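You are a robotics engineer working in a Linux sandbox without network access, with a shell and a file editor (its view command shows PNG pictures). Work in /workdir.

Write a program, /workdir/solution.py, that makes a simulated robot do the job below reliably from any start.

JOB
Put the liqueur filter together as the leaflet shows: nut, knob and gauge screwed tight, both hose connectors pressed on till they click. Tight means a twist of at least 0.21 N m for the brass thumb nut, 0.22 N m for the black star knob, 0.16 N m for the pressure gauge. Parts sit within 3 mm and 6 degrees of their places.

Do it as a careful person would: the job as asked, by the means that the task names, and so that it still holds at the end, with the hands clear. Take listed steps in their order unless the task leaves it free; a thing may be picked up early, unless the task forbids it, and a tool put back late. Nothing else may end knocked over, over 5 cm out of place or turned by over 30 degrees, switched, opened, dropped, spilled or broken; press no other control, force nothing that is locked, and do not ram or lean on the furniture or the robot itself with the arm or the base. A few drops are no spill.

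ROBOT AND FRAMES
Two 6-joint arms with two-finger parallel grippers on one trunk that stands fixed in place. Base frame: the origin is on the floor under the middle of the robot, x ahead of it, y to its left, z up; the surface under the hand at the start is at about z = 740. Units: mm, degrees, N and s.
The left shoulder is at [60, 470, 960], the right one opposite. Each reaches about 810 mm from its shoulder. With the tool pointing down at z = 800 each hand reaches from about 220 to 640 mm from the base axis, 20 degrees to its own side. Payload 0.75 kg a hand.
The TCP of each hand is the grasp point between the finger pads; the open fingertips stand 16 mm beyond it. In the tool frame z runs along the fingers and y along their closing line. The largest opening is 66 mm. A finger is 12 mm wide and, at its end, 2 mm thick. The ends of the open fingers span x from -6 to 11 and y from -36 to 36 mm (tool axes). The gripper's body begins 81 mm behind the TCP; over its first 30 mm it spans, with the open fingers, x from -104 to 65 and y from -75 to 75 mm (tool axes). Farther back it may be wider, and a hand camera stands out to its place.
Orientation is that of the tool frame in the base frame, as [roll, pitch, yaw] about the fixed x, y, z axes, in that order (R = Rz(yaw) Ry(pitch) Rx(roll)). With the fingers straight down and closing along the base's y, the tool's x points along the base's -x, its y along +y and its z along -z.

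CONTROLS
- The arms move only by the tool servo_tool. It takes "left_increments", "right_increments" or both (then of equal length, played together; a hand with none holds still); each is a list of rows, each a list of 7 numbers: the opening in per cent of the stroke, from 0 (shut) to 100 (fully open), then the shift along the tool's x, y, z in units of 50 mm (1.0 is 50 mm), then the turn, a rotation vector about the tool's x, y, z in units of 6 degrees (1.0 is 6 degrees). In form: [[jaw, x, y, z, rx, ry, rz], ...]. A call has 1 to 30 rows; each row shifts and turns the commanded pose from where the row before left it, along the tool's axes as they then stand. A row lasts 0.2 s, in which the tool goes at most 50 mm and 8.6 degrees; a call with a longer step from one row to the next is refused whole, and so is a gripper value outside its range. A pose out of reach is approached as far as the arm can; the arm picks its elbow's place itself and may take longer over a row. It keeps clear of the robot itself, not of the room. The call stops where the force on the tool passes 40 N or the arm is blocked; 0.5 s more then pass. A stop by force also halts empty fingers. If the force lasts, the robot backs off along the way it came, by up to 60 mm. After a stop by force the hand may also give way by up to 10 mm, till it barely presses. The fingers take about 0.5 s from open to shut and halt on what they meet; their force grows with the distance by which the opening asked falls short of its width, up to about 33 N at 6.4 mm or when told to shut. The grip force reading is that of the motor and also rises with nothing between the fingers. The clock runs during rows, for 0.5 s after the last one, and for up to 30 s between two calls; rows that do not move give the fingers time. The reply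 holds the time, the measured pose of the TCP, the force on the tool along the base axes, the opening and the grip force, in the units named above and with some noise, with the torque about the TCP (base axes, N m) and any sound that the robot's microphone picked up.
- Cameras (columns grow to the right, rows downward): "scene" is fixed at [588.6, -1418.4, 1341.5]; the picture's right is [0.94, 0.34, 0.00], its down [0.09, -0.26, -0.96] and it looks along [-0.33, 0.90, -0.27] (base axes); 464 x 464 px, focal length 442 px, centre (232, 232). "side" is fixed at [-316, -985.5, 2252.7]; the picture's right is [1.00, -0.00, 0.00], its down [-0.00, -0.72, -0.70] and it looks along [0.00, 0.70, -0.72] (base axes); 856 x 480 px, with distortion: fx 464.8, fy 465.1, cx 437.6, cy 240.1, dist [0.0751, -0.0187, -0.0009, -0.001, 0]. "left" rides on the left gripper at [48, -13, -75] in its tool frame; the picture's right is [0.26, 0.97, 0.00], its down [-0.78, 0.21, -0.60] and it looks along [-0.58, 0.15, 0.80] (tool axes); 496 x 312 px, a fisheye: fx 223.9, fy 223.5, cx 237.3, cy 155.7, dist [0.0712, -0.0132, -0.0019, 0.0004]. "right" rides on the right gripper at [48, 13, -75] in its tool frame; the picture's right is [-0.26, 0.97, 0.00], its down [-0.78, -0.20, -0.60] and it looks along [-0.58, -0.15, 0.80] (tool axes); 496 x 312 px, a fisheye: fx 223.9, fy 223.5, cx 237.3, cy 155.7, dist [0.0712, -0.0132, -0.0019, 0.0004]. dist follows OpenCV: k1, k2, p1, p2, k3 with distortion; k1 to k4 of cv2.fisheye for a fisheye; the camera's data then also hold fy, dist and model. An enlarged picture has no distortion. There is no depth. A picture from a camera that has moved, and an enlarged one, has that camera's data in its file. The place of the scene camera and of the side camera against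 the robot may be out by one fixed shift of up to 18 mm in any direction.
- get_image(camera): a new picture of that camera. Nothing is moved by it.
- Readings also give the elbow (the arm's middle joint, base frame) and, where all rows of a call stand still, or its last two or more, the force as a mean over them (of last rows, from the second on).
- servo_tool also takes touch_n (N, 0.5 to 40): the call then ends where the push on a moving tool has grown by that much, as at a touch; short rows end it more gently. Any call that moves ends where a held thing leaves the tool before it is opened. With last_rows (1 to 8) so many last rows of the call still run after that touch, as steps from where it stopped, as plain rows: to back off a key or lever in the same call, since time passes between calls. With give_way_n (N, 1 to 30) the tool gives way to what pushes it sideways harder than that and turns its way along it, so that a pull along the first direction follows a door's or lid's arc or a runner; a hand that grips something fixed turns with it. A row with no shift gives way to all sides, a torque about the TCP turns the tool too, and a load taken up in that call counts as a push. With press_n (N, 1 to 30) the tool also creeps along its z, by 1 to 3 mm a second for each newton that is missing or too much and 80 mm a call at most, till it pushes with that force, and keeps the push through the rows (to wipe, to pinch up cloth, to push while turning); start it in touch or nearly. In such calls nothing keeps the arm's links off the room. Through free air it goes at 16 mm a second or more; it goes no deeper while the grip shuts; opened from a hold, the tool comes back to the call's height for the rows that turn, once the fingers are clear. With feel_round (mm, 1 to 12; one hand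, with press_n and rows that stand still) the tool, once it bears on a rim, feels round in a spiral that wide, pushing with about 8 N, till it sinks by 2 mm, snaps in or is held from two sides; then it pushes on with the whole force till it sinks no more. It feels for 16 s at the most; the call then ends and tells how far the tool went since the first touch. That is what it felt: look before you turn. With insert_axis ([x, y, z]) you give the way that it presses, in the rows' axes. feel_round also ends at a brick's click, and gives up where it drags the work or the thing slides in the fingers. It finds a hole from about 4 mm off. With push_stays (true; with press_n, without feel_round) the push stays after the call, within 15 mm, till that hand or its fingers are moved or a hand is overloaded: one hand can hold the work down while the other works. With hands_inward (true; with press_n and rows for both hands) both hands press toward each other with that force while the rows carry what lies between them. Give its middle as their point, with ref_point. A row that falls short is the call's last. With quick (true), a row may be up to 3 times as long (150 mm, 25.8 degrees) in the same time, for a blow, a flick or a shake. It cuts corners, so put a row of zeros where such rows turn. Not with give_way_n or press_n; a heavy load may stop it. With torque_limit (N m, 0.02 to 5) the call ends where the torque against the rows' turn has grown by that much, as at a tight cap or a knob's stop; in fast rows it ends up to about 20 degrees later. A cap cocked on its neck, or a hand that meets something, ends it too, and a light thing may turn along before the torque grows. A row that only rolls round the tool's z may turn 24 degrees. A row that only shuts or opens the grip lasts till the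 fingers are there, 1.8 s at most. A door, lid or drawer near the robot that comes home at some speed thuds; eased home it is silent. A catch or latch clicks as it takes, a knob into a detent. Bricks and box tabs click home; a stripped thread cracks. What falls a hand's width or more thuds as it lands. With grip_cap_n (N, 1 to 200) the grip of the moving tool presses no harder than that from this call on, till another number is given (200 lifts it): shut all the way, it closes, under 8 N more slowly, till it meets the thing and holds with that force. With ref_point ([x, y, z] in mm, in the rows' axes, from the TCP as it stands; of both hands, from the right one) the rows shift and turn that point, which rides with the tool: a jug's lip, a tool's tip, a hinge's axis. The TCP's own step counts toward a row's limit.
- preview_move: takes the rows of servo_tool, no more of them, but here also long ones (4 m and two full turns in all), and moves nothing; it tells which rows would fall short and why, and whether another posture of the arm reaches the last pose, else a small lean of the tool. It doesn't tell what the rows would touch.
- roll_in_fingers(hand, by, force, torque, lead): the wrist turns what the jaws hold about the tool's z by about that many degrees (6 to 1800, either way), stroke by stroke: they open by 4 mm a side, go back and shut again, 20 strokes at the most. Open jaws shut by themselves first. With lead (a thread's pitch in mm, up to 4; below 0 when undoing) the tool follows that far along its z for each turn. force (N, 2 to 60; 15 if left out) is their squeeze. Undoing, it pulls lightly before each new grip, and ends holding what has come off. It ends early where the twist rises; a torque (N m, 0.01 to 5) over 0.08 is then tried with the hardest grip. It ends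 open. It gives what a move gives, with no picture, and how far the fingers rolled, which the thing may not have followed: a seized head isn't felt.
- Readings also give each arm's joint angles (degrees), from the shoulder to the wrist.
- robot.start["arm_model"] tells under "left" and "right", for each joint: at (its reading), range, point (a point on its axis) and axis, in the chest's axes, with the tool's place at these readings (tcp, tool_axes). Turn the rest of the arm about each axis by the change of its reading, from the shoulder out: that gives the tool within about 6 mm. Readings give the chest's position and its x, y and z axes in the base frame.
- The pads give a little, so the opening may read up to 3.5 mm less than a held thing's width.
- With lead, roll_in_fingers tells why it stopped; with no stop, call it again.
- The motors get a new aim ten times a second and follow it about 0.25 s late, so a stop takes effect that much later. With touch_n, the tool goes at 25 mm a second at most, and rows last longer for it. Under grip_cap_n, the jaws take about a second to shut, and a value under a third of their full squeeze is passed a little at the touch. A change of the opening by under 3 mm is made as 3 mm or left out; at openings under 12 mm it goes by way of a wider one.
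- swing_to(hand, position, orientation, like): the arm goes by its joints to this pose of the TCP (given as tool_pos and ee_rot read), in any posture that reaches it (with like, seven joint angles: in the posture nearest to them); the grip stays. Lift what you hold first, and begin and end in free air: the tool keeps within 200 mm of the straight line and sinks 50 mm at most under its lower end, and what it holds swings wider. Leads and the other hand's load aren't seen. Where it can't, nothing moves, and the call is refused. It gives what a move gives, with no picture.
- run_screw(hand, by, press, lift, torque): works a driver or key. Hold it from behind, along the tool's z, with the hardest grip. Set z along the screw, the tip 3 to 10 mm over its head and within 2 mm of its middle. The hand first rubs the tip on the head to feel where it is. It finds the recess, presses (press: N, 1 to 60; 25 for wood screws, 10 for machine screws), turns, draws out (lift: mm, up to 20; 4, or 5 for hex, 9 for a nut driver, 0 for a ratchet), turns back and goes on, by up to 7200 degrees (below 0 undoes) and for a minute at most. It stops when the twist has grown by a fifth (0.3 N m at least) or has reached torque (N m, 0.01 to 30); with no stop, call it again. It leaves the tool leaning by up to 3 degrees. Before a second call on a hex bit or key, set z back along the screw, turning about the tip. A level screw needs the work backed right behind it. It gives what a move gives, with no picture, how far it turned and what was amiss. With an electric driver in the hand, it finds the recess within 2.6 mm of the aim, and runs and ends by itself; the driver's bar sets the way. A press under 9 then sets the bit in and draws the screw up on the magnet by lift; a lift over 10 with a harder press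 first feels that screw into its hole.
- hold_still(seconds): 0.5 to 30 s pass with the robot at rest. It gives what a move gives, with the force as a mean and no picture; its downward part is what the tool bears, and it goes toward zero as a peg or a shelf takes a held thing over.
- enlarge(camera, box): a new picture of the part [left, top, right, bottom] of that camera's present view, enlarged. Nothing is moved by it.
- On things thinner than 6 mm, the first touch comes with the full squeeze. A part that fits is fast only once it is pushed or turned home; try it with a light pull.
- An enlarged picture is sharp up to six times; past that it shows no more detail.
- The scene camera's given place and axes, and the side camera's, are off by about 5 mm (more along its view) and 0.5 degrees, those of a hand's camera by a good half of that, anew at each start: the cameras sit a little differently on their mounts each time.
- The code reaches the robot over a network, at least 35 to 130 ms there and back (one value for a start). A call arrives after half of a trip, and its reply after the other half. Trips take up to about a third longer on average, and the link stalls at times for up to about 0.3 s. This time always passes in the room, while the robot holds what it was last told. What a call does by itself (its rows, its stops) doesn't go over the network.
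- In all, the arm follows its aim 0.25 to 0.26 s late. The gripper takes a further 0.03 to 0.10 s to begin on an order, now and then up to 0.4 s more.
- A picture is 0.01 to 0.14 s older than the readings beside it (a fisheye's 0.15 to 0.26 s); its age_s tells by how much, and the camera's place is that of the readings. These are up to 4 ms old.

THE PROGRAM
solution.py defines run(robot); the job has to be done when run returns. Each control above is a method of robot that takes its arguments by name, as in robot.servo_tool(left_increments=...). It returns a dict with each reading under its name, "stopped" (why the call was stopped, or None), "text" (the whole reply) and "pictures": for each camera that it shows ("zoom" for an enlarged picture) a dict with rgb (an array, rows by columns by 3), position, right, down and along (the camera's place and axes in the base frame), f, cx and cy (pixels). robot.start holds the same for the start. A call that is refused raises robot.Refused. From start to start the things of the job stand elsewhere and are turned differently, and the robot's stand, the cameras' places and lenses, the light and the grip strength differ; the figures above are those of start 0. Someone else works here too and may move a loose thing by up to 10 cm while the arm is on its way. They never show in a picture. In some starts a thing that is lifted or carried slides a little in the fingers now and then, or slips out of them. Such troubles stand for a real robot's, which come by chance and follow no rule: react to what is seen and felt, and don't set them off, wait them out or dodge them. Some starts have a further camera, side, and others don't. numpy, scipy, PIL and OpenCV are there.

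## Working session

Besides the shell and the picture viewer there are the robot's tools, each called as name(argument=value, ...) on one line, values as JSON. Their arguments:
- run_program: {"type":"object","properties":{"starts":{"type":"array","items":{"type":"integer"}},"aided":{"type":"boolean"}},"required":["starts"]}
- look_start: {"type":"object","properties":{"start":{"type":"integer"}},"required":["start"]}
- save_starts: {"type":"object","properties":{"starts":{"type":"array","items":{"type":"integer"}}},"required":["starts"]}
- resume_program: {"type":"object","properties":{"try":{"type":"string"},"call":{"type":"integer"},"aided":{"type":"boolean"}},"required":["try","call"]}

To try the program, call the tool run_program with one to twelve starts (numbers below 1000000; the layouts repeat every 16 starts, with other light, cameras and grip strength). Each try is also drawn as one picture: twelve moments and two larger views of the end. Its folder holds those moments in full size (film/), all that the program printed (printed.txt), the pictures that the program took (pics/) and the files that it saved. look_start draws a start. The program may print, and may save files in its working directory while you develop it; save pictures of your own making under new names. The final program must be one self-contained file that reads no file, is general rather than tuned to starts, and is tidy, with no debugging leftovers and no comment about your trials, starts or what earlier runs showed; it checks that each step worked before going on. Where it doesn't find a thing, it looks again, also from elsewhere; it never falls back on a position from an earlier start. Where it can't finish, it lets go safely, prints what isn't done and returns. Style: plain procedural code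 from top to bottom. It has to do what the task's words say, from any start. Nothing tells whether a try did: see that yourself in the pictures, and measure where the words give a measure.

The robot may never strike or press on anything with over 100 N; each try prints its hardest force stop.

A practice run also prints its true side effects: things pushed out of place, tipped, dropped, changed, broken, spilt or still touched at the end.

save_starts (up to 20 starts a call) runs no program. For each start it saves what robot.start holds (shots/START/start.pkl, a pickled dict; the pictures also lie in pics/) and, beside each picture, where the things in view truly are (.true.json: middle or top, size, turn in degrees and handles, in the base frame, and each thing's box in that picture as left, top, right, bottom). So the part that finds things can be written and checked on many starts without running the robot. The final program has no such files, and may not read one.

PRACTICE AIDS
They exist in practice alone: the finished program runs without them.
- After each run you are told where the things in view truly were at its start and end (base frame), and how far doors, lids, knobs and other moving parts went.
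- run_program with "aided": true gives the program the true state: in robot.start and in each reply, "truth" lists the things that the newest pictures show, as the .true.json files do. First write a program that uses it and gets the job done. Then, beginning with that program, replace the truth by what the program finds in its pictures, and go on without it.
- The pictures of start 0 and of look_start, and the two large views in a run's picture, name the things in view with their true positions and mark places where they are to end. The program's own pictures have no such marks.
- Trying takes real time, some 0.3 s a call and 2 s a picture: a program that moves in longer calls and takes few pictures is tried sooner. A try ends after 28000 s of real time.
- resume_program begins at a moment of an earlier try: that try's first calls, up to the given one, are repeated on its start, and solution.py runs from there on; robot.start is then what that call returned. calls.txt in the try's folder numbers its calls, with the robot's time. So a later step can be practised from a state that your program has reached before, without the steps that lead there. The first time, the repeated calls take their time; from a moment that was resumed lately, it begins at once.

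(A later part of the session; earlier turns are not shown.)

```bash
cd /workdir; cat dev/src/s6_plan.py
```

```text
# ---------------------------------------------------------------- room to move

def surface(bulk):
    """Points all over a stack of round sections (z0, z1, radius)."""
    rings = [circle(r, z, 3 + r) for z0, z1, r in bulk for z in np.linspace(z0, z1, int(2 + (z1 - z0) / 7))]
    return np.vstack(rings + [circle(r / 2, z1, 5) for _, z1, r in bulk if r > 9])


def flat_blocks():
    """The boards and the base's plate, each as its pose, half length, half width and height."""
    return [(board.T, *board.half, BOARD) for board in S.boards] + ([] if S.base is None else [(S.base, 90, 57.5, PLATE)])


def surroundings(without=None):
    """What the hands have to keep off: points on the parts and on the pins and pegs, and blocks."""
    points = [carry(part.T, surface(part.kind.bulk)) for part in S.parts if part is not without and part.T is not None]
    points += [carry(board.T, surface([(BOARD, BOARD + 9, 3.5)]) + [x, y, 0]) for board in S.boards for x, y in board.pegs]
    blocks = flat_blocks() + [(upright([-40, 0, TABLE]), 215, 580, 95)]
    if any(part.T is None and part.kind is BELL for part in S.parts):
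        blocks.append((upright([450, 0, TABLE]), 260, 900, ROD_TOP + 5))
    if S.base is not None:
        blocks += [(S.base @ pose(about_z(way), 0), 21.3, 8.8, BOSS) for way in range(0, 180, 45)]
        points.append(carry(S.base, surface([(BOSS, SHOULDER, 4.8), (SHOULDER, ROD_TOP, 2.7)])))
        points += [carry(S.base, surface([(PLATE + 4, PLATE + 12, 4.7)]) + [x, y, 0]) for x, y in (STUD, *NIPPLE.values())]
    return Bag(points=np.vstack(points + [np.zeros((0, 3))]), blocks=blocks)


def outside(*overs):
    """Distance from a box, given by how far a point lies beyond each pair of its faces."""
    return np.sqrt(sum(np.maximum(over, 0) ** 2 for over in overs)) + np.minimum(np.maximum.reduce(overs), 0)


def off_hand(arm, p, inner, outer):
    """Distance of points (tool frame) from the hand, with the fingers anywhere between two openings."""
    x, y, z = p[..., 0], abs(p[..., 1]), p[..., 2]
    back = 16 - z
    finger = outside(abs(back - 48) - 48, 0.94 * (abs(x - 2) - np.clip(6 + 0.365 * back, 6, 30)),
                     np.maximum(inner / 2 - y, 0.96 * (y - outer / 2 - np.clip(2.5 + 0.28 * back, 2.5, 22))))
    rail = outside(abs(x) - 21, y - 75, abs(z + 94) - 13)
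    wrist = outside(abs(x + 10) - 45, y - 35, abs(z + 175) - 70)
    camera = length(p - np.float32([53, -14.5 * arm.side, -82])) - 12.5
    stalk = outside(abs(x - 35) - 15, y - 18, abs(z + 92) - 6)
    dummy = outside(abs(0.906 * (x + 87.4) - 0.423 * (z + 115)) - 21, y - 21, abs(0.423 * (x + 87.4) + 0.906 * (z + 115)) - 12)
    return np.minimum.reduce([finger, rail, wrist, camera, stalk, dummy])


def hand_points(arm, inner, outer):
    """Points along the hand's edges."""
    points = [[2 + a * min(6 + 0.365 * back, 30), b * y, 16 - back] for back in (0, 4, 9, 15, 24, 40, 63)
              for y in (inner / 2, outer / 2 + 2.5 + 0.28 * back) for a in (1, -1) for b in (1, -1)]
    points += [[x, y, z] for x in (21, -21) for y in (-75, -38, 0, 38, 75) for z in (-81, -107)]
    points += [[x, y, z] for x, z in ((-101.5, -96), (-111.5, -117), (35, -150), (35, -235), (-45, -235)) for y in (-21, 21)]
    return np.vstack([points, [53, -14.5 * arm.side, -82] + 12.5 * unit([[1, 0, 0], [1, 0, 0.5], [1, 0, 1], [0.5, 0, 1], [0, 0, 1]])])


def off_blocks(room, p):
    high, short = p[..., 2] - TABLE, np.interp(p[..., 1], GRID[0, :, 1], S.back) - 6 - p[..., 0]
    gaps = [high, outside(short, high - 92), np.maximum(short, 0.45 * high + 0.9 * short), 740 - p[..., 0]]
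    for T, half_x, half_y, top in room.blocks:
        local = (p - T[:3, 3]) @ T[:3, :3]
        gaps.append(outside(abs(local[..., 0]) - half_x, abs(local[..., 1]) - half_y, local[..., 2] - top))
    return np.minimum.reduce(gaps)


def clearance(arm, room, poses, inner, outer):
    """The least gap around the hand at each pose. Fingertips may come closer to a flat top than the rest."""
    edges = hand_points(arm, inner, outer)
    gaps = (off_blocks(room, carry(poses, edges)) + np.clip(edges[:, 2] / 8 + 1, -4, 3)).min(-1)
    centres = backed(poses, 70)[:, :3, 3]
    low, high = centres.min(0) - 150, centres.max(0) + 150
    near = room.points[((room.points > low) & (room.points < high)).all(1)]
    if len(near):
        gaps = np.minimum(gaps, off_hand(arm, carry(inverse(poses), near).astype(np.float32), inner, outer).min(-1))
    return gaps


def path_cost(arm, room, path, inner, outer, least=4.0):
    """Rates several candidate paths at once; path holds one stack of poses for each of their stations."""
    joints = joints_for(arm, np.array(path))
    cost = strain(joints).max(0) + np.where(np.ptp(joints, axis=0)[:, 3:].max(1) > 60, np.inf, 0)
    gaps = np.full(len(cost), np.inf)
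    for poses in path:
        live = np.isfinite(cost) & (gaps >= least)
        if live.any():
            gaps[live] = np.minimum(gaps[live], clearance(arm, room, poses[live], inner, outer))
    return np.where(gaps >= least, cost + (np.maximum(11 - gaps, 0) / 4.5) ** 2, np.inf)


def load_clearance(room, kind, poses):
    """The least gap around a carried part at each of its poses."""
    gaps = off_blocks(room, carry(poses, surface(kind.bulk))).min(-1)
    if len(room.points):
        local = carry(inverse(poses), room.points)
        for z0, z1, r in kind.bulk:
            gaps = np.minimum(gaps, outside(length(local[..., :2]) - r, abs(local[..., 2] - (z0 + z1) / 2) - (z1 - z0) / 2).min(-1))
    return gaps


def travel(arm, goal, **options):
    """Goes to a pose in free air by the joints, arching as high over the things on the table as is needed."""
    room, start, end = surroundings(arm.held), arm.q, joints_for(arm, goal)
    share = np.linspace(0, 1, 201)[:, None]
    best = None
    for lift in (0, 4, 8, 13, 19, 26, 34):
        ramp = min(0.3, lift / (2 * lift + abs(end - start)[:3].max() + 1e-6)) + 1e-6
        path = (start + (end - start) * np.clip((share - 0.7 * ramp) / (1 - 1.4 * ramp), 0, 1)
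                + lift * np.clip(np.minimum(share, 1 - share) / ramp, 0, 1) * [0, -1, 0.55, 0, 0.3, 0])
        path = np.clip(path, np.minimum(JOINT_LOW, np.minimum(start, end)), np.maximum(JOINT_HIGH, np.maximum(start, end)))
        poses = forward(arm, path[::4] + arm.fix[:6])
        gaps = clearance(arm, room, poses, arm.width, arm.width)
        if arm.held:
            gaps = np.minimum(gaps, load_clearance(room, arm.held.kind, poses @ arm.G))
        away = [length(poses[:, :3, 3] - poses[k, :3, 3]) for k in (0, -1)]
        spare = (gaps - np.minimum(25, np.minimum(gaps[0] + 0.1 * away[0], gaps[-1] + 0.1 * away[1]) - 4)).min()
        if best is None or spare > best[0]:
            best = spare, path
        if spare >= 0:
            break
    if best[0] < -15:
        raise Trouble("no free way was found for the arm")
    poses, joints, last = forward(arm, best[1]), [], arm.read
    for k in range(1, len(poses)):
        far, wide = gap(last, poses[k + 1]) if k + 1 < len(poses) else (99, 99)
        if far > (30 if arm.held else 38) or wide > 7:
            joints.append(best[1][k])
            last = poses[k]
    return follow(arm, joints, 45.0, **options)


def park(arm):
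    goal = pose(pointing(0, 5), [290, 500 * arm.side, 1010])
    if gap(tool(arm), goal)[0] > 40:
        travel(arm, goal, rest=0)


def take_turn(arm):
    """Gets the other hand out of the way."""
    park(other(arm))


# ---------------------------------------------------------------- choosing grips

HEADINGS = np.arange(0.0, 360.0, 7.5)
DETOUR = 8.0


def grip_at(arm, z, width, lean, aside=0.0, ahead=2.0, cost=0.0):
    """A way to hold a part. G is the part's pose in the tool's frame."""
    R = pointing(0, lean)
    return Bag(arm=arm, G=inverse(pose(R, [0, 0, z] - R @ [ahead, aside * arm.side, 12])), lean=lean, z=z, width=width, cost=cost)


def grips(kind):
    """Ways to hold a part, best first. A camera that looks along a part's axis can't tell its tilt."""
    found = []
    for arm in S.arms:
        for z, width, aside, least, most, cost in kind.holds:
            for lean in np.arange(-most, most + 1, 5.0):
                blind = 0 if kind in (RING, DISC) else 2.5 * np.exp(-((lean + 38) / 25) ** 2)
                if least <= abs(lean) and (abs(lean) < 70 or lean % 15 == 0):
                    found.append(grip_at(arm, z, width, lean, aside, cost=cost + blind + 0.01 * np.clip(lean, 0, 50)))
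    return sorted(found, key=lambda grip: grip.cost + abs(grip.lean) / 10)


def around(T, G, headings=HEADINGS):
    """Tool poses that hold a round part at T, from all sides."""
    return T @ pose(about_z(headings), 0) @ inverse(G)


def best_way(grip, room, poses, stations, openings):
    """The best of several tool poses, each with a path through the stations. Upright and level hands are preferred.

    openings lists by how much the fingers open beyond the part, with the least gap allowed and a cost."""
    tilt = np.degrees(np.arccos(np.clip(-poses[:, 2, 2], -1, 1)))
    cost = np.where((tilt < 92) & (abs(poses[:, 2, 1]) < 0.6), (tilt / 31) ** 2 + (poses[:, 2, 1] / 0.25) ** 2, np.inf)
    poses, cost, best = poses[np.isfinite(cost)], cost[np.isfinite(cost)], None
    for play, least, extra in openings:
        if len(poses) and (best is None or best.cost > cost.min() + extra + 2):
            opening = min(grip.width + play, STROKE)
            total = path_cost(grip.arm, room, stations(poses), grip.width - 2, opening, least) + cost + extra
            if total.min() < (best.cost if best else np.inf):
                best = Bag(T=poses[total.argmin()], cost=total.min(), opening=opening)
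    return best


def way_to_take(part, T, grip, room):
    headings = (60 * np.arange(6)[:, None] + [-8, 0, 8]).ravel() if part.kind is KNOB else HEADINGS
    return best_way(grip, room, around(T, grip.G, headings), lambda poses: [backed(poses, back) for back in (0, 12, 30, LOOK)]
                    + [shifted(poses, up * UP) for up in (20, 55)], ((20, 4, 0), (12, 3, 1.5), (7, 0.5, 4)))


def way_to_put(T, rise, grip, G, room):
    """The best way to lower a held part to T from that far above, let go of it and come back up."""
    return best_way(grip, room, around(T, G), lambda poses: [shifted(poses, up * UP) for up in np.linspace(0, rise, int(2 + rise / 14))],
                    [(LET_GO, 4, 0)])


def way_to_fit(part, grip, G, room):
    """As way_to_put, at the part's place on the base; a part on the rod may be let go above its place."""
    x, y, z = part.place
    best = None
    for drop in part.kind.drops:
        if drop == part.kind.drops[0] or z + drop < SHOULDER - 14:
            way = way_to_put(S.base @ upright([x, y, z + drop]), part.hover - z - drop, grip, G, room)
            if way and (best is None or way.cost + drop / 25 < best.cost):
                best = Bag(T=way.T, cost=way.cost + drop / 25, drop=drop)
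            elif best:
                break
    return best


def turning_arc(arm, room, T, G, width):
    """The longest run of headings over which the hand can turn a part at T."""
    headings = np.arange(0.0, 360.0, 3.0)
    poses = around(T, G, headings)
    cost = path_cost(arm, room, [poses, shifted(poses, -4 * UP), shifted(poses, 15 * UP)], width - 2, width + 9, 3.0)
    q = joints_for(arm, poses)
    linked = np.isfinite(cost + np.roll(cost, 1)) & (abs(q - np.roll(q, 1, 0)).max(1) < 12)
    best, run = (0, 0), 0
    for k in range(2 * len(headings)):
        run = min(run + 1, len(headings) - 1) if linked[k % len(headings)] else 0
        best = max(best, (run, k))
    return 3.0 * best[1] - 3.0 * best[0], 3.0 * best[1]


def cheapest(options, *legs):
    """The grip for which all legs together cost least, with the way for each leg."""
    best = None
    for grip in options:
        ways, cost = [], grip.cost
        for leg in legs:
            if cost < (best.cost if best else np.inf):
                ways.append(leg(grip))
                cost += ways[-1].cost if ways[-1] else np.inf
        if cost < (best.cost if best else np.inf):
            best = Bag(grip=grip, ways=ways, cost=cost, stop=None)
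    return best


def remembered(leg):
    known = {}
    return lambda grip: known[id(grip)] if id(grip) in known else known.setdefault(id(grip), leg(grip))


def free_spots(room, radius):
    """Flat, open places on the table or a board, the handiest for both arms first."""
    spots = GRID[::3, ::3].reshape(-1, 3).copy()
    space = CELL * cv2.distanceTransform(np.pad(np.uint8(S.bare), 1), cv2.DIST_L2, 5)[1:-1:3, 1:-1:3].ravel() - 10
    for T, half_x, half_y, top in flat_blocks():
        local = abs(carry(inverse(T), spots))
        beyond = outside(local[:, 0] - half_x, local[:, 1] - half_y)
        if top == BOARD:
            spots[beyond < 0, 2] += BOARD
            beyond = np.where(abs(beyond) > radius + 6, 40 + abs(beyond), 0)
        space = np.minimum(space, beyond)
    space = np.minimum(space, length(spots[:, None, :2] - room.points[::4, :2]).min(1))
    reach = np.max([length(spots[:, :2] - arm.shoulder[:2]) for arm in S.arms], axis=0)
    cost = np.where((space > radius + 16) & (spots[:, 0] > 260) & (reach < 950), reach - 2 * np.minimum(space - radius, 60), np.inf)
    chosen = []
    for k in np.argsort(cost):
        if np.isfinite(cost[k]) and len(chosen) < 8 and all(length(spots[k] - spot) > 75 for spot in chosen):
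            chosen.append(spots[k])
    return chosen


def stops_for(part, room):
    """Poses in which a part may be put down to be taken anew: standing, or if it doesn't stand now, lying any way round."""
    radius, height = max(r for _, _, r in part.kind.bulk), part.kind.bulk[-1][1]
    stops = [[upright(spot)] for spot in free_spots(room, radius)]
    if part.T[2, 2] < 0.5 and not part.kind.two_sided:
        stops += [[pose(about_z(way) @ about_y(90), spot + radius * UP) @ upright(-height / 2 * UP) for way in range(0, 360, 30)]
                  for spot in free_spots(room, max(radius, 0.45 * height))]
    return stops


def plan_carry(part, shunned=()):
    """How to take a part and where to bring it: to its place, or to a spot from where another grip gets it there."""
    room, options = surroundings(part), grips(part.kind)
    take = remembered(lambda grip: way_to_take(part, part.T, grip, room))
    fit_on = remembered(lambda grip: way_to_fit(part, grip, grip.G, room))
    firsts = [grip for grip in options if (grip.arm.name, grip.lean) not in shunned]
    best = cheapest(firsts, take, fit_on)
    if best and best.cost < DETOUR + 4:
        return best
    fallback, tried = None, 0
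    for stops in stops_for(part, room):
        if tried >= 3:
            break
        worked = False
        for stop in stops:
            second = cheapest([grip for grip in options if abs(grip.lean) <= 90], lambda grip: way_to_take(part, stop, grip, room), fit_on)
            first = (second or not fallback) and cheapest(firsts, take, lambda grip: way_to_put(stop, 40, grip, grip.G, room))
            if first:
                first.stop, first.cost = stop, first.cost + (second.cost if second else np.inf) + DETOUR
                fallback, worked = fallback or first, worked or bool(second)
                if second and (not best or first.cost < best.cost):
                    best = first
        tried += worked
    if not (best or fallback):
        raise Trouble("no way was found to take it and bring it to its place")
    return best or fallback
```

```bash
cd /workdir; cat dev/src/s7_find.py dev/src/s4_base.py
```

```text
# ---------------------------------------------------------------- finding things

# Middle and spread of log(red / green) and log(green / blue), then the range of log(green).
COLOURS = {"sky": (-0.61, -0.47, 0.2, 0.12, 3.5, 6), "blue": (-0.6, -0.75, 0.3, 0.22, 2.5, 6), "red": (1.1, 0.05, 0.35, 0.12, 2.5, 6),
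           "coral": (0.8, 0.21, 0.22, 0.1, 3, 6), "brown": (0.315, 0.35, 0.035, 0.06, 3.5, 4.9), "yellow": (0.14, 0.64, 0.06, 0.1, 4, 6),
           "brass": (0.22, 0.9, 0.12, 0.2, 3.3, 6), "white": (0.01, 0.015, 0.055, 0.07, 4.85, 6), "steel": (0.01, 0, 0.07, 0.1, 4, 6),
           "black": (0, -0.03, 0.12, 0.15, 0, 4.35), "glass": (0, 0.13, 0.06, 0.08, 3.8, 5.1),
           "board": (0.12, 0.26, 0.045, 0.07, 4.4, 6), "table": (0.23, 0.35, 0.055, 0.08, 3.8, 6)}
CELL = 4.0
GRID = np.stack(np.meshgrid(np.arange(170, 780, CELL), np.arange(-680, 680, CELL), TABLE, indexing="ij"), -1)[:, :, 0]


def likeness(tone, colour):
    u, v, u_spread, v_spread, dark, bright = np.float32(colour).T
    lit = np.clip(1 + np.minimum(tone[..., 2] - dark, bright - tone[..., 2]) / 0.2, 0, 1)
    return lit * np.exp(-0.5 * (((tone[..., 0] - u) / u_spread) ** 2 + ((tone[..., 1] - v) / v_spread) ** 2))


def tones_at(pic, points):
    """The colours that a picture shows at some points, and whether it shows them at all."""
    if pic.tone is None:
        r, g, b = np.log(cv2.GaussianBlur(pic.rgb.astype(np.float32), (0, 0), 0.9) / pic.arm.tint + 6).transpose(2, 0, 1)
        pic.tone = np.dstack([r - g, g - b, g])
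    uv = pixels(pic, points)
    seen = in_sight(pic, uv)
    at = np.where(seen[..., None], uv, 0).astype(int)
    return pic.tone[at[..., 1], at[..., 0]], seen


def colour_map(pics, colours, height):
    """How much of the colours the pictures show over each cell of the table, and how well they see the cell."""
    total, weights, points = 0, 0, GRID + height * UP
    for pic in pics:
        tone, seen = tones_at(pic, points)
        weight = seen * unit(pic.T[:3, 3] - points)[..., 2] ** 5
        total, weights = total + weight * sum(likeness(tone, COLOURS[colour]) for colour in colours), weights + weight
    return np.float32(total / (weights + 0.02)), weights


def colour_fit(pics, part, poses):
    """For each pose: how far the part's colours show where they should, less how far they show beside it."""
    z, r, slant, names = zip(*part.kind.skin)
    points = np.vstack([circle(radius, level, 12) @ about_z(11 * k) for k, (level, radius) in enumerate(zip(z, r))])
    slant = np.radians(np.repeat(slant, 12))[:, None]
    normals = unit(points * [1, 1, 0]) * np.cos(slant) + UP * np.sin(slant)
    names, which = np.unique(np.repeat([name or part.colour for name in names], 12), return_inverse=True)
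    wall = slant[:, 0] == 0
    points, normals, which = (np.concatenate([a, a[wall] + b]) for a, b in ((points, 4 * normals[wall]), (normals, 0), (which, 0)))
    on = np.arange(len(points)) < len(wall)
    groups = np.float32(np.c_[(which[:, None] == np.arange(len(names))) & on[:, None], ~on])
    world, matches, weights = carry(poses, points), 0, 0
    for pic in pics:
        facing = (unit(carry(inverse(poses), pic.T[:3, 3])[:, None] - points) * normals).sum(-1)
        tone, seen = tones_at(pic, world)
        weight = seen * np.where(on, np.clip(2.5 * facing - 0.2, 0, 1), abs(facing) < 0.4)
        matches = matches + (weight * likeness(tone, np.array([COLOURS[name] for name in names])[which])) @ groups
        weights = weights + weight @ groups
    share, say = matches / (weights + 1), np.sqrt(weights[:, :-1])
    return (share[:, :-1] * say).sum(1) / (say.sum(1) + 0.2) - 0.6 * share[:, -1]


def rested(part, poses):
    """The poses, raised or lowered till the part touches the table, a board or the base."""
    points = carry(poses, np.vstack([circle(r, z, 12) for z0, z1, r in part.kind.bulk for z in (z0, z1)]))
    floor = np.full(points.shape[:-1], TABLE)
    for T, half_x, half_y, top in flat_blocks():
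        local = abs(carry(inverse(T), points))
        floor[(local[..., 0] < half_x - 2) & (local[..., 1] < half_y - 2)] = TABLE + top
    return shifted(poses, (floor - points[..., 2]).max(-1)[:, None] * UP)


def middle_of(part, T=None):
    return carry(part.T if T is None else T, [0, 0, part.kind.bulk[-1][1] / 2])


def best_views(pics, part, T, count):
    points = carry(T, surface(part.kind.bulk))
    worth = [in_sight(pic, pixels(pic, points)).mean() ** 2 * unit(pic.T[:3, 3] - points.mean(0))[2] ** 3 for pic in pics]
    return [pics[k] for k in np.argsort(worth)[::-1][:count] if worth[k] > max(0.03, 0.2 * max(worth))]


def off_the_edge(point):
    """The heading that leads away from the nearest edge of a board or of the base."""
    edges = [(abs(outside(*over)), bearing(T[:3, k] * np.sign(local[k])))
             for T, *half, _ in flat_blocks() for local in [carry(inverse(T), point)]
             for over in [abs(local[:2]) - half] for k in [over.argmax()]]
    return min(edges)[1]


def poses_at(pics, part, seed, anchor):
    """For each way of resting, the pose near a seed that suits the colours in the pictures best."""
    draw, edge = np.random.default_rng(0), off_the_edge(seed)
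    ways = [(0, 0, 0, 0), (7, 20, edge, 0.1), (20, 35, edge, 0.1), (7, 35, 0, 1), (84, 96, 0, 1), (84, 96, 180, 1), (180, 180, 0, 0)]
    low, high, heading, freedom = np.array(ways, float).T[:, :, None]
    best, each = np.c_[np.tile(seed[:2], (len(ways), 1)), heading, (low + high) / 2], np.arange(len(ways))
    for spread, count in (((4, 4, 60, 8), 50), ((4, 4, 25, 6), 30), ((3, 3, 12, 5), 25), ((2, 2, 8, 4), 25), ((1, 1, 4, 3), 25)):
        x, y, way, tilt = (draw.normal(0, spread, (count, 4)) * (np.arange(count) > 0)[:, None]).T
        trials = np.stack([best[:, :1] + x, best[:, 1:2] + y, best[:, 2:3] + freedom * way, np.clip(best[:, 3:] + tilt, low, high)], -1)
        R = (about_z(trials[..., 2]) @ about_y(trials[..., 3])).reshape(-1, 3, 3)
        poses = rested(part, pose(R, trials[..., :3].reshape(-1, 3) - anchor * R[..., 2]))
        scores = (colour_fit(pics, part, poses) * steadiness(part, poses)).reshape(len(ways), -1)
        best, poses = trials[each, scores.argmax(1)], poses[count * each + scores.argmax(1)]
    return poses[scores.max(1) > max(0.12, 0.55 * scores.max())]


def steadiness(part, poses):
    """Less than one for poses from which a part would drop flat."""
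    centre = upright([0, 0, part.kind.bulk[-1][1] / 2])
    tilt = np.degrees(np.arccos(np.clip(poses[:, 2, 2], -1, 1)))
    level = pose(about_z(bearing(poses[:, :3, 2])) @ about_y(90 * np.round(tilt / 90)), (poses @ centre)[:, :3, 3]) @ inverse(centre)
    above = (rested(part, poses) @ centre)[:, 2, 3] - (rested(part, level) @ centre)[:, 2, 3]
    on_edge = part.kind.two_sided * (abs(tilt - 90) < 45)
    return np.interp(above, [1.5, 4], [1, 0.65]) * (1 - 0.4 * on_edge)


def end_for_end(part, T):
    return T @ pose(about_y(180), [0, 0, part.kind.bulk[-1][1]])


def fit_part(pics, part, T, spans, doubt):
    """Fits a part to edges; its merit also takes in the colours."""
    spins = (0, 20, 40) if part.kind is KNOB else (0,)
    seen = max((fit(pics, part.kind.shape, T @ pose(about_z(spin), 0), spans, doubt) for spin in spins), key=lambda seen: seen.score)
    seen.colour = float(colour_fit(pics, part, seen.T[None])[0])
    seen.merit = seen.score * np.sqrt(max(seen.colour, 0)) * min(1, seen.count / (0.9 * len(part.kind.shape.points) + 20))
    return seen


def best_rest(pics, part, starts):
    """The best fit from several starting poses and from others close to the most promising of them."""
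    def attempt(T):
        T = end_for_end(part, T) if part.kind.two_sided and T[2, 2] < 0 else T
        level = abs(T[2, 2]) > 0.9999
        seen = fit_part(pics, part, T, (4, 3, 2, 1.5), (*[0.5 if level else 4] * 2, 8, 5, 5, 2 if len(pics) > 1 else 0.15 if level else 0.4))
        seen.start, seen.merit = T, seen.merit * steadiness(part, seen.T[None])[0]
        return seen

    draw, height = np.random.default_rng(0), part.kind.bulk[-1][1]
    fits = sorted(map(attempt, starts), key=lambda seen: -seen.merit)[:4]
    for k, seen in enumerate(fits):
        for n in range(9 if 0.08 < fits[0].merit < 2.5 * seen.merit else 0):
            T, centre = fits[k].T, middle_of(part, fits[k].T)
            if abs(seen.start[2, 2]) > 0.9999:
                T = turned(T, swing(T[:3, 2], seen.start[:3, 2]), centre)
            elif abs(T[2, 2]) > 0.5:
                T = turned(T, from_rotvec(draw.normal(0, 8, 3)), centre)
            else:
                T = (end_for_end(part, T) if n % 3 == 0 else T) @ upright(draw.normal(0, 0.08 * height) * UP)
            T = rested(part, shifted(T, draw.normal(0, 2.5, 3))[None])[0]
            fits[k] = max(fits[k], attempt(T), key=lambda seen: seen.merit)
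            if fits[k].score > 0.6:
                break
    return max(fits, key=lambda seen: seen.merit)


def search(pics, part, near=None, seeds=4):
    """The places on the table where the pictures show such a part, the best first."""
    found, far = [], CELL * length(np.indices((41, 41)).T - 20.0)
    wood, weights = colour_map(pics, ["table", "board"], 4)
    shown = np.float32(weights > 0.02)
    for colour, height, radius, anchor in part.kind.signs:
        share, _ = colour_map(pics, [colour or part.colour], height)
        inside, beside = far < radius + 1, (far > radius + 4) & (far < radius + 16)
        ring = np.float32((far > radius + 12) & (far < radius + 45))
        on_table = np.clip((cv2.filter2D(shown * (wood > 0.2), -1, ring) + 20) / (cv2.filter2D(shown, -1, ring) + 30) / 0.6, 0, 1)
        on_table *= np.where(GRID[..., 0] > S.back - 14, 0.6, 1)
        response = cv2.filter2D(share, -1, inside / inside.sum() - beside / beside.sum()) * on_table
        if near is not None:
            response *= length(GRID[..., :2] - near[:2]) < 150
        for _ in range(seeds):
            cell = np.unravel_index(response.argmax(), response.shape)
            if response[cell] < 0.08:
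                break
            response *= length(GRID - GRID[cell]) > radius + 12
            views = best_views(pics, part, upright(GRID[cell] + (height - anchor) * UP), 3)
            starts = poses_at(views, part, GRID[cell], anchor) if views else []
            if len(starts):
                seen = best_rest(views, part, starts)
                seen.merit *= on_table[cell]
                found.append(seen)
    return sorted(found, key=lambda seen: -seen.merit)


def cover(pics, points):
    """Blots a known thing out of the pictures."""
    for pic in pics:
        local = carry(inverse(pic.T), points)
        if local[:, 2].min() > 10:
            hull = cv2.convexHull(np.clip(project(pic, local), -3000, 3000).astype(np.int32))
            pic.covered = cv2.fillConvexPoly(pic.covered.astype(np.uint8), hull, 1) > 0


def cover_part(pics, part, T):
    for section in part.kind.bulk:
        cover(pics, carry(T, surface([section])))


def cover_known(pics, without=None):
    cover(pics, carry(S.base, surface([(PLATE, ROD_TOP, 6)])))
    cover(pics, carry(S.base, circle(23, BOSS, 16)))
    for x, y in NIPPLE.values():
        cover(pics, carry(S.base, circle(16, PLATE, 16) + [x, y, 0]))
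    for part in S.parts:
        if part is not without and part.T is not None:
            cover_part(pics, part, part.T)


def find_boards(pics):
    """The two boards, by their paler wood and then by their edges."""
    S.boards = []
    pale = colour_map(pics, ["board"], BOARD)[0] - colour_map(pics, ["table"], BOARD)[0]
    for (half_x, half_y), pegs in BOARDS:
        best, offsets = None, CELL * (np.indices((91, 91)).transpose(1, 2, 0) - 45.0)
        for yaw in range(-88, 90, 4):
            local = abs(offsets @ about_z(yaw)[:2, :2])
            kernel = (local[..., 0] < half_x) & (local[..., 1] < half_y)
            response = cv2.filter2D(pale, -1, kernel / kernel.sum(), borderType=cv2.BORDER_CONSTANT)
            if best is None or response.max() > best[0]:
                best = response.max(), pose(about_z(yaw), GRID.reshape(-1, 3)[response.argmax()])
        if best[0] > 0.15:
            corners = [(x * half_x, y * half_y, BOARD) for x, y in ((-1, -1), (1, -1), (1, 1), (-1, 1))]
            shape = shape_of(lines=[(corners[k - 1], corners[k]) for k in range(4)])
            views = sorted(pics, key=lambda pic: length(pic.T[:3, 3] - best[1][:3, 3]))[:8]
            T = fit(views, shape, best[1], (8, 6, 4, 3, 2), (0.01, 0.01, 4, 8, 8, 0.01)).T
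            S.boards.append(Bag(T=T, half=(half_x, half_y), pegs=pegs))
            local = abs(carry(inverse(T), GRID))
            pale[(local[..., 0] < half_x) & (local[..., 1] < half_y)] = -1


def map_table(pics, least):
    """Where the table is bare, and how far back the leaflet and other things of at least that many cells across begin."""
    wood, weights = colour_map(pics, ["table", "board"], 2)
    S.bare = cv2.medianBlur(np.uint8((wood > 0.3) | (weights < 0.02) & (GRID[..., 0] > 330)), 5) > 0
    clutter = cv2.morphologyEx(np.uint8(~S.bare), cv2.MORPH_OPEN, np.ones((least, least), np.uint8))
    clutter[(GRID[..., 0] < 540) | (abs(GRID[..., 1]) > 620)] = 0
    clutter[-8:] = 1
    _, labels = cv2.connectedComponents(clutter)
    near_edge = S.bare[GRID[:, 0, 0] < 400].mean(0) > 0.2
    back, y = np.where(near_edge, GRID[(labels == labels[-1, 0]).argmax(0), 0, 0], 750), GRID[0, :, 1]
    S.back = (back + abs(y[:, None] - y)).min(1)


def adopt(part, found):
    """Takes the best find that isn't another known part for the part."""
    for seen in found:
        centre = middle_of(part, seen.T)
        if seen.merit > 0.2 and all(length(middle_of(known) - centre) > 18 for known in S.parts if known.T is not None):
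            part.T = rested(part, seen.T[None])[0]
            return True
    return False


def spot_parts(pics):
    """Looks for all parts whose places aren't known."""
    cover_known(pics)
    for kind in (BELL, PLUG, RING, KNOB, NUT, DISC, GAUGE):
        for colour in COLOURS:
            missing = [part for part in S.parts if part.kind is kind and part.colour == colour and part.T is None]
            found = search(pics, missing[0], seeds=len(missing) + 3) if missing else []
            for part in missing:
                if adopt(part, found):
                    cover_part(pics, part, part.T)


def overlook():
    """Enlarged pictures of the whole table, from both hands."""
    pics = []
    for arm in S.arms[::-1]:
        take_turn(arm)
        for T in lookouts(arm):
            travel(arm, T)
            pics += [develop(arm, S.robot.enlarge(camera=arm.name, box=[u, 0, u + 200, 200])["pictures"]["zoom"]) for u in (40, 236)]
    return pics


def survey(pics):
    find_boards(pics)
    map_table(pics, 17)
    spot_parts(pics)
    cover(pics, carry(S.base, [[x, y, z] for x in (-92, 92) for y in (-60, 60) for z in (0, PLATE)]))
    map_table(pics, 5)
# ---------------------------------------------------------------- the base, and calibration on it

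def base_shape(with_rod, stack=0.0, bell=False):
    """The base's edges; a stack of discs that high, or the bell, hides its middle."""
    corners = [(-88.45, -56.2), (88.45, -56.2), (88.45, 56.2), (-88.45, 56.2)]
    pins = [(*NIPPLE["red"], 5.5), (*NIPPLE["blue"], 4.05), (*STUD, 4.6)]
    rims = [(*NIPPLE["red"], PLATE + 0.6, 14.85), (*NIPPLE["blue"], PLATE + 0.6, 14.85)]
    rims += [(x, y, PLATE + 11.9, r - 0.4) for x, y, r in pins]
    walls = [(x, y, PLATE + 2, PLATE + 11, r, r) for x, y, r in pins]
    solids = [(x, y, PLATE, PLATE + 12, r) for x, y, r in pins] + [(0, 0, PLATE, SHOULDER - 1.3, 4.9), (0, 0, PLATE, ROD_TOP - 1.6, 2.7)]
    if stack:
        solids += [(0, 0, PLATE, BOSS + stack, 23.5), (0, 0, PLATE, PLATE + 9, 31.5)]
    else:
        rims.append((0, 0, BOSS - 1.7, 21.5))
    if bell:
        solids += [(0, 0, PLATE, 130, 31), (0, 0, PLATE, 168, 21)]
    elif with_rod:
        rims += [(0, 0, ROD_TOP - 1.6, 2.5), (0, 0, SHOULDER - 1.3, 4.85)]
        walls += [(0, 0, BOSS + 3, SHOULDER - 2, 4.8, 4.8), (0, 0, SHOULDER + 3, ROD_TOP - 2, 2.8, 2.8)]
    lines = [((*corners[k - 1], PLATE - 0.5), (*corners[k], PLATE - 0.5)) for k in range(4)]
    return shape_of(rims, walls, lines, solids, ((*corners[0], 0), (*corners[2], PLATE - 0.5)))


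def base_pose(x, y, yaw):
    return pose(about_z(yaw), [x, y, TABLE])


def blobs(mask, least):
    count, labels, stats, middles = cv2.connectedComponentsWithStats(mask.astype(np.uint8))
    return [(middles[k] + 0.5, stats[k, 4], labels == k) for k in range(1, count) if stats[k, 4] >= least]


def spot_base(pic):
    """Finds the base by its red and blue patch."""
    r, g, b = np.log(cv2.GaussianBlur(pic.rgb.astype(np.float32), (0, 0), 1.0) / pic.arm.tint + 4).transpose(2, 0, 1)
    spots = []
    for mask in ((r - g > 0.3 + 1.2 * np.maximum(g - b, 0)) & (r > 4), (b - g > 0.3) & (b - r > 0.5) & (b > 4)):
        mask = cv2.morphologyEx((mask & ~pic.covered).astype(np.uint8), cv2.MORPH_CLOSE, np.ones((5, 5), np.uint8))
        spots.append([on_level(pic, middle, TABLE + PLATE) for middle, _, _ in blobs(mask, 20)])
    best, shape = None, base_shape(False, S.stack, S.bell_on)
    for red in spots[0]:
        for blue in spots[1]:
            if 115 < np.linalg.norm(blue - red) < 155:
                R = about_z(bearing(blue - red))
                T = pose(R, (red + blue) / 2 - R @ [0, NIPPLE["red"][1], PLATE])
                uv = pixels(pic, carry(T, [[x, y, PLATE] for x in (-60, -42, 42) for y in (0, 20, 40)]))
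                colours = look_up(pic.rgb, uv[None])[0] / pic.arm.tint + 4
                if np.median(colours.max(1) / colours.min(1)) < 1.3:
                    seen = fit([pic], shape, T, (9, 7, 5, 3, 2, 1), (4, 4, 6, 15, 15, 15))
                    if seen.score > 0.5 and seen.count > 90 and (best is None or seen.score > best.score):
                        best, best.grey = seen, colours
    return best


def renew(pic):
    pic.tool = forward(pic.arm, pic.q + pic.arm.fix[:6])
    pic.T = pic.tool @ eye(pic.arm)


def sighting(pic, seen):
    """Keeps a fitted base as the camera saw it, with weights that allow for play in the arm."""
    R = np.kron(np.eye(2), pic.T[:3, :3])
    spread = R.T @ np.linalg.inv(seen.info + 1e-4 * np.eye(6)) @ R + np.diag([0.15] * 3 + [0.5] * 3) ** 2
    return Bag(pic=pic, T=inverse(pic.T) @ seen.T, weights=np.linalg.cholesky(np.linalg.inv(spread)).T)


def solve_calibration(sightings):
    """The joint offsets, camera mounts and base pose that explain all sightings best."""
    usual = np.r_[np.zeros(6), S.arms[0].seat, np.zeros(9), S.arms[1].seat, np.zeros(6)]
    doubt = np.array([v for arm in S.arms for v in [1.5, 1.0, 1.5, 3.0, 2.5, 3.0] + [arm.seat_doubt] * 3 + [0.3] * 3] + [1e4] * 3)
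    x = np.r_[S.arms[0].fix, S.arms[1].fix, S.base[:2, 3], bearing(S.base[:, 0])]

    def misfit(view, x):
        fix = x[:12] if view.pic.arm is S.arms[0] else x[12:24]
        camera = forward(view.pic.arm, view.pic.q + fix[:6]) @ eye(view.pic.arm, fix)
        return view.weights @ twist_between(view.T, inverse(camera) @ base_pose(*x[24:27]))

    for _ in range(5):
        info, pull = np.diag(1 / doubt ** 2), (usual - x) / doubt ** 2
        for view in sightings:
            miss, J = misfit(view, x), np.zeros((6, 27))
            for k in [*(range(12) if view.pic.arm is S.arms[0] else range(12, 24)), 24, 25, 26]:
                J[:, k] = (misfit(view, x + 0.01 * np.eye(27)[k]) - miss) / 0.01
            weight = 1 / (1 + miss @ miss / 25)
            info, pull = info + weight * J.T @ J, pull - weight * J.T @ miss
        x = x + np.linalg.solve(info, pull)
    S.arms[0].fix, S.arms[1].fix, S.base = x[:12], x[12:24], base_pose(*x[24:27])
    for view in sightings:
        view.miss = length(misfit(view, x))
        renew(view.pic)


def clear_view(arm, poses, points, view=None):
    """The share of the points that the hand camera would see past what covers its view, the open fingers at least."""
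    return in_sight(view or arm.open_view, project(arm.lens, carry(inverse(poses @ eye(arm)), points))).mean(-1)


def viewpoints(arm, marks, far, share=1.0):
    """Reachable poses in free air, about that far from the marks, from which the hand camera sees them."""
    middle, draw, count = marks.mean(0), np.random.default_rng(0).uniform, 6000
    R = pointing(bearing(middle - arm.shoulder) + draw(-70, 70, count), draw(-12, 45, count)) @ about_z(draw(-130, 130, count))
    poses = pose(R, middle - (R @ draw([[-0.35], [-0.15], [0.7]], [[0.15], [0.15], [1.3]], (count, 3, 1)))[..., 0] * far)
    joints = joints_for(arm, poses)
    poses = poses[(slack(joints) > 8) & (abs(joints[:, 3]) < 70) & (clear_view(arm, poses, marks) >= share)][:400]
    return poses[clearance(arm, surroundings(), poses, STROKE, STROKE) > 28] if len(poses) else poses


def look_down_on(marks, far, arms, shun=()):
    """Brings one of the hand cameras steeply over the marks, well away from the shunned points of view."""
    best = None
    for arm in arms:
        poses = viewpoints(arm, marks, far)
        if len(poses):
            cameras, joints = (poses @ eye(arm))[:, :3, 3], joints_for(arm, poses)
            cost = 12 * (1 - unit(cameras - marks.mean(0))[:, 2]) + strain(joints) + abs(joints - arm.q).max(1) / 120
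            for point in shun:
                cost += 5 * np.maximum(0, 1 - length(cameras - point) / (0.7 * far))
            if best is None or cost.min() < best[0]:
                best = cost.min(), arm, poses[cost.argmin()]
    if best is None:
        return None
    take_turn(best[1])
    travel(best[1], best[2])
    return best[1]


def find_base(around_here):
    """Looks for the base at one place after another."""
    for x, y in around_here:
        marks = np.array([[x + dx, y + dy, TABLE + PLATE] for dx in (-105, 0, 105) for dy in (-105, 0, 105)])
        for arm in sorted(S.arms, key=lambda arm: -y * arm.side):
            seen = look_down_on(marks, 270, [arm]) and spot_base(photo(arm))
            if seen:
                S.base = base_pose(*seen.T[:2, 3], bearing(seen.T[:, 0]))
                return
    raise Trouble("the base was not found")


def calibration_views(arm, count):
    """Widely differing poses from which the hand camera sees the whole base."""
    marks = carry(S.base, [[x, y, PLATE] for x in (-85, 0, 85) for y in (-52, -28, 52)] + [[0, 0, ROD_TOP]])
    poses = viewpoints(arm, marks, 185, 0.85)
    poses = poses[clear_view(arm, poses, marks[1::6]) == 1] if len(poses) else poses
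    if len(poses) < count:
        raise Trouble("the base can't be seen from within reach")
    joints = joints_for(arm, poses) * [1.5, 1, 0.7, 1, 1, 0.4]
    chosen = [int(np.argmin(length(joints - joints.mean(0))))]
    while len(chosen) < count:
        chosen.append(int(length(joints[:, None] - joints[chosen]).min(1).argmax()))
    return [poses[k] for k in sorted(chosen, key=lambda k: joints[k, 5])]


def seat_camera(arm, pics):
    """Finds how the camera sits on the hand from the outline of the open fingertips."""
    lines = [((x0, side * y0, 16), (x1, side * y1, z1)) for side in (1, -1)
             for x0, y0, x1, y1, z1 in ((-1.6, 33, 8.0, 33, 16), (-1.6, 33, -4.3, 33, 2), (8.0, 35.7, 10.9, 41.6, 2))]
    for pic in pics:
        pic.T, pic.covered = arm.mount, np.zeros_like(pic.covered)
        pic.soft = np.repeat(2 * np.clip(cv2.GaussianBlur(pic.rgb.max(2).astype(np.float32), (0, 0), 0.8), 45, 125)[..., None], 3, 2)
    fits = [fit(pics, shape_of(lines=lines), upright([x, y, 0]), (5, 4, 3, 2, 1.5, 1, 0.7), (0.01, 0.01, 0.01, 6, 6, 6), anchor=np.eye(4))
            for x in (-5, 0, 5) for y in (-3, 3)]
    best = max(fits, key=lambda seen: seen.score)
    if best.score > 0.5:
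        arm.seat, arm.seat_doubt = -best.T[:3, 3], 0.5


def calibrate():
    """Learns where the hands and their cameras truly are by looking at the base from many sides."""
    sightings, greys = [], []
    for arm in S.arms:
        take_turn(arm)
        tips = []
        for k, T in enumerate(calibration_views(arm, 8)):
            travel(arm, T, rest=3)
            seen = spot_base(photo(arm))
            if k % 3 == 0:
                tips.append(closeup(arm, carry(tool(arm), [[2, y, z] for y in (-44, 44) for z in (0, 16)])))
            if seen is None:
                continue
            greys += [(arm, colour) for colour in seen.grey if 60 < colour.max() < 235]
            close = closeup(arm, carry(seen.T, [[x, y, PLATE] for x in (-90, 90) for y in (-58, 58)] + [[0, 0, ROD_TOP]]))
            seen = fit([close], base_shape(False), seen.T, (3, 2, 1, 1), (3, 3, 3, 8, 8, 8))
            if seen.score > 0.4:
                sightings.append(sighting(close, seen))
        if sum(view.pic.arm is arm for view in sightings) < 4:
            raise Trouble("the base could not be seen well enough")
        seat_camera(arm, tips)
        grey = np.median([colour / colour.mean() for who, colour in greys if who is arm] + [np.ones(3)], axis=0)
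        arm.tint = (grey / STEEL).astype(np.float32)
    for spans in ((3, 2, 1.5, 1), (1.5, 1, 0.7)):
        solve_calibration(sightings)
        sightings = [sighting(view.pic, fit([view.pic], base_shape(True), S.base, spans, (0.7, 0.7, 0.7, 3, 3, 3)))
                     for view in sightings]
    solve_calibration(sightings)
    return sightings


def lookouts(arm):
    """Poses from which a hand camera overlooks its half of the table."""
    return [pose(pointing(0, 6), [x, y * arm.side, 975]) for x, y in ((300, 120), (470, 130), (390, 250), (475, 370), (300, 370))]
```

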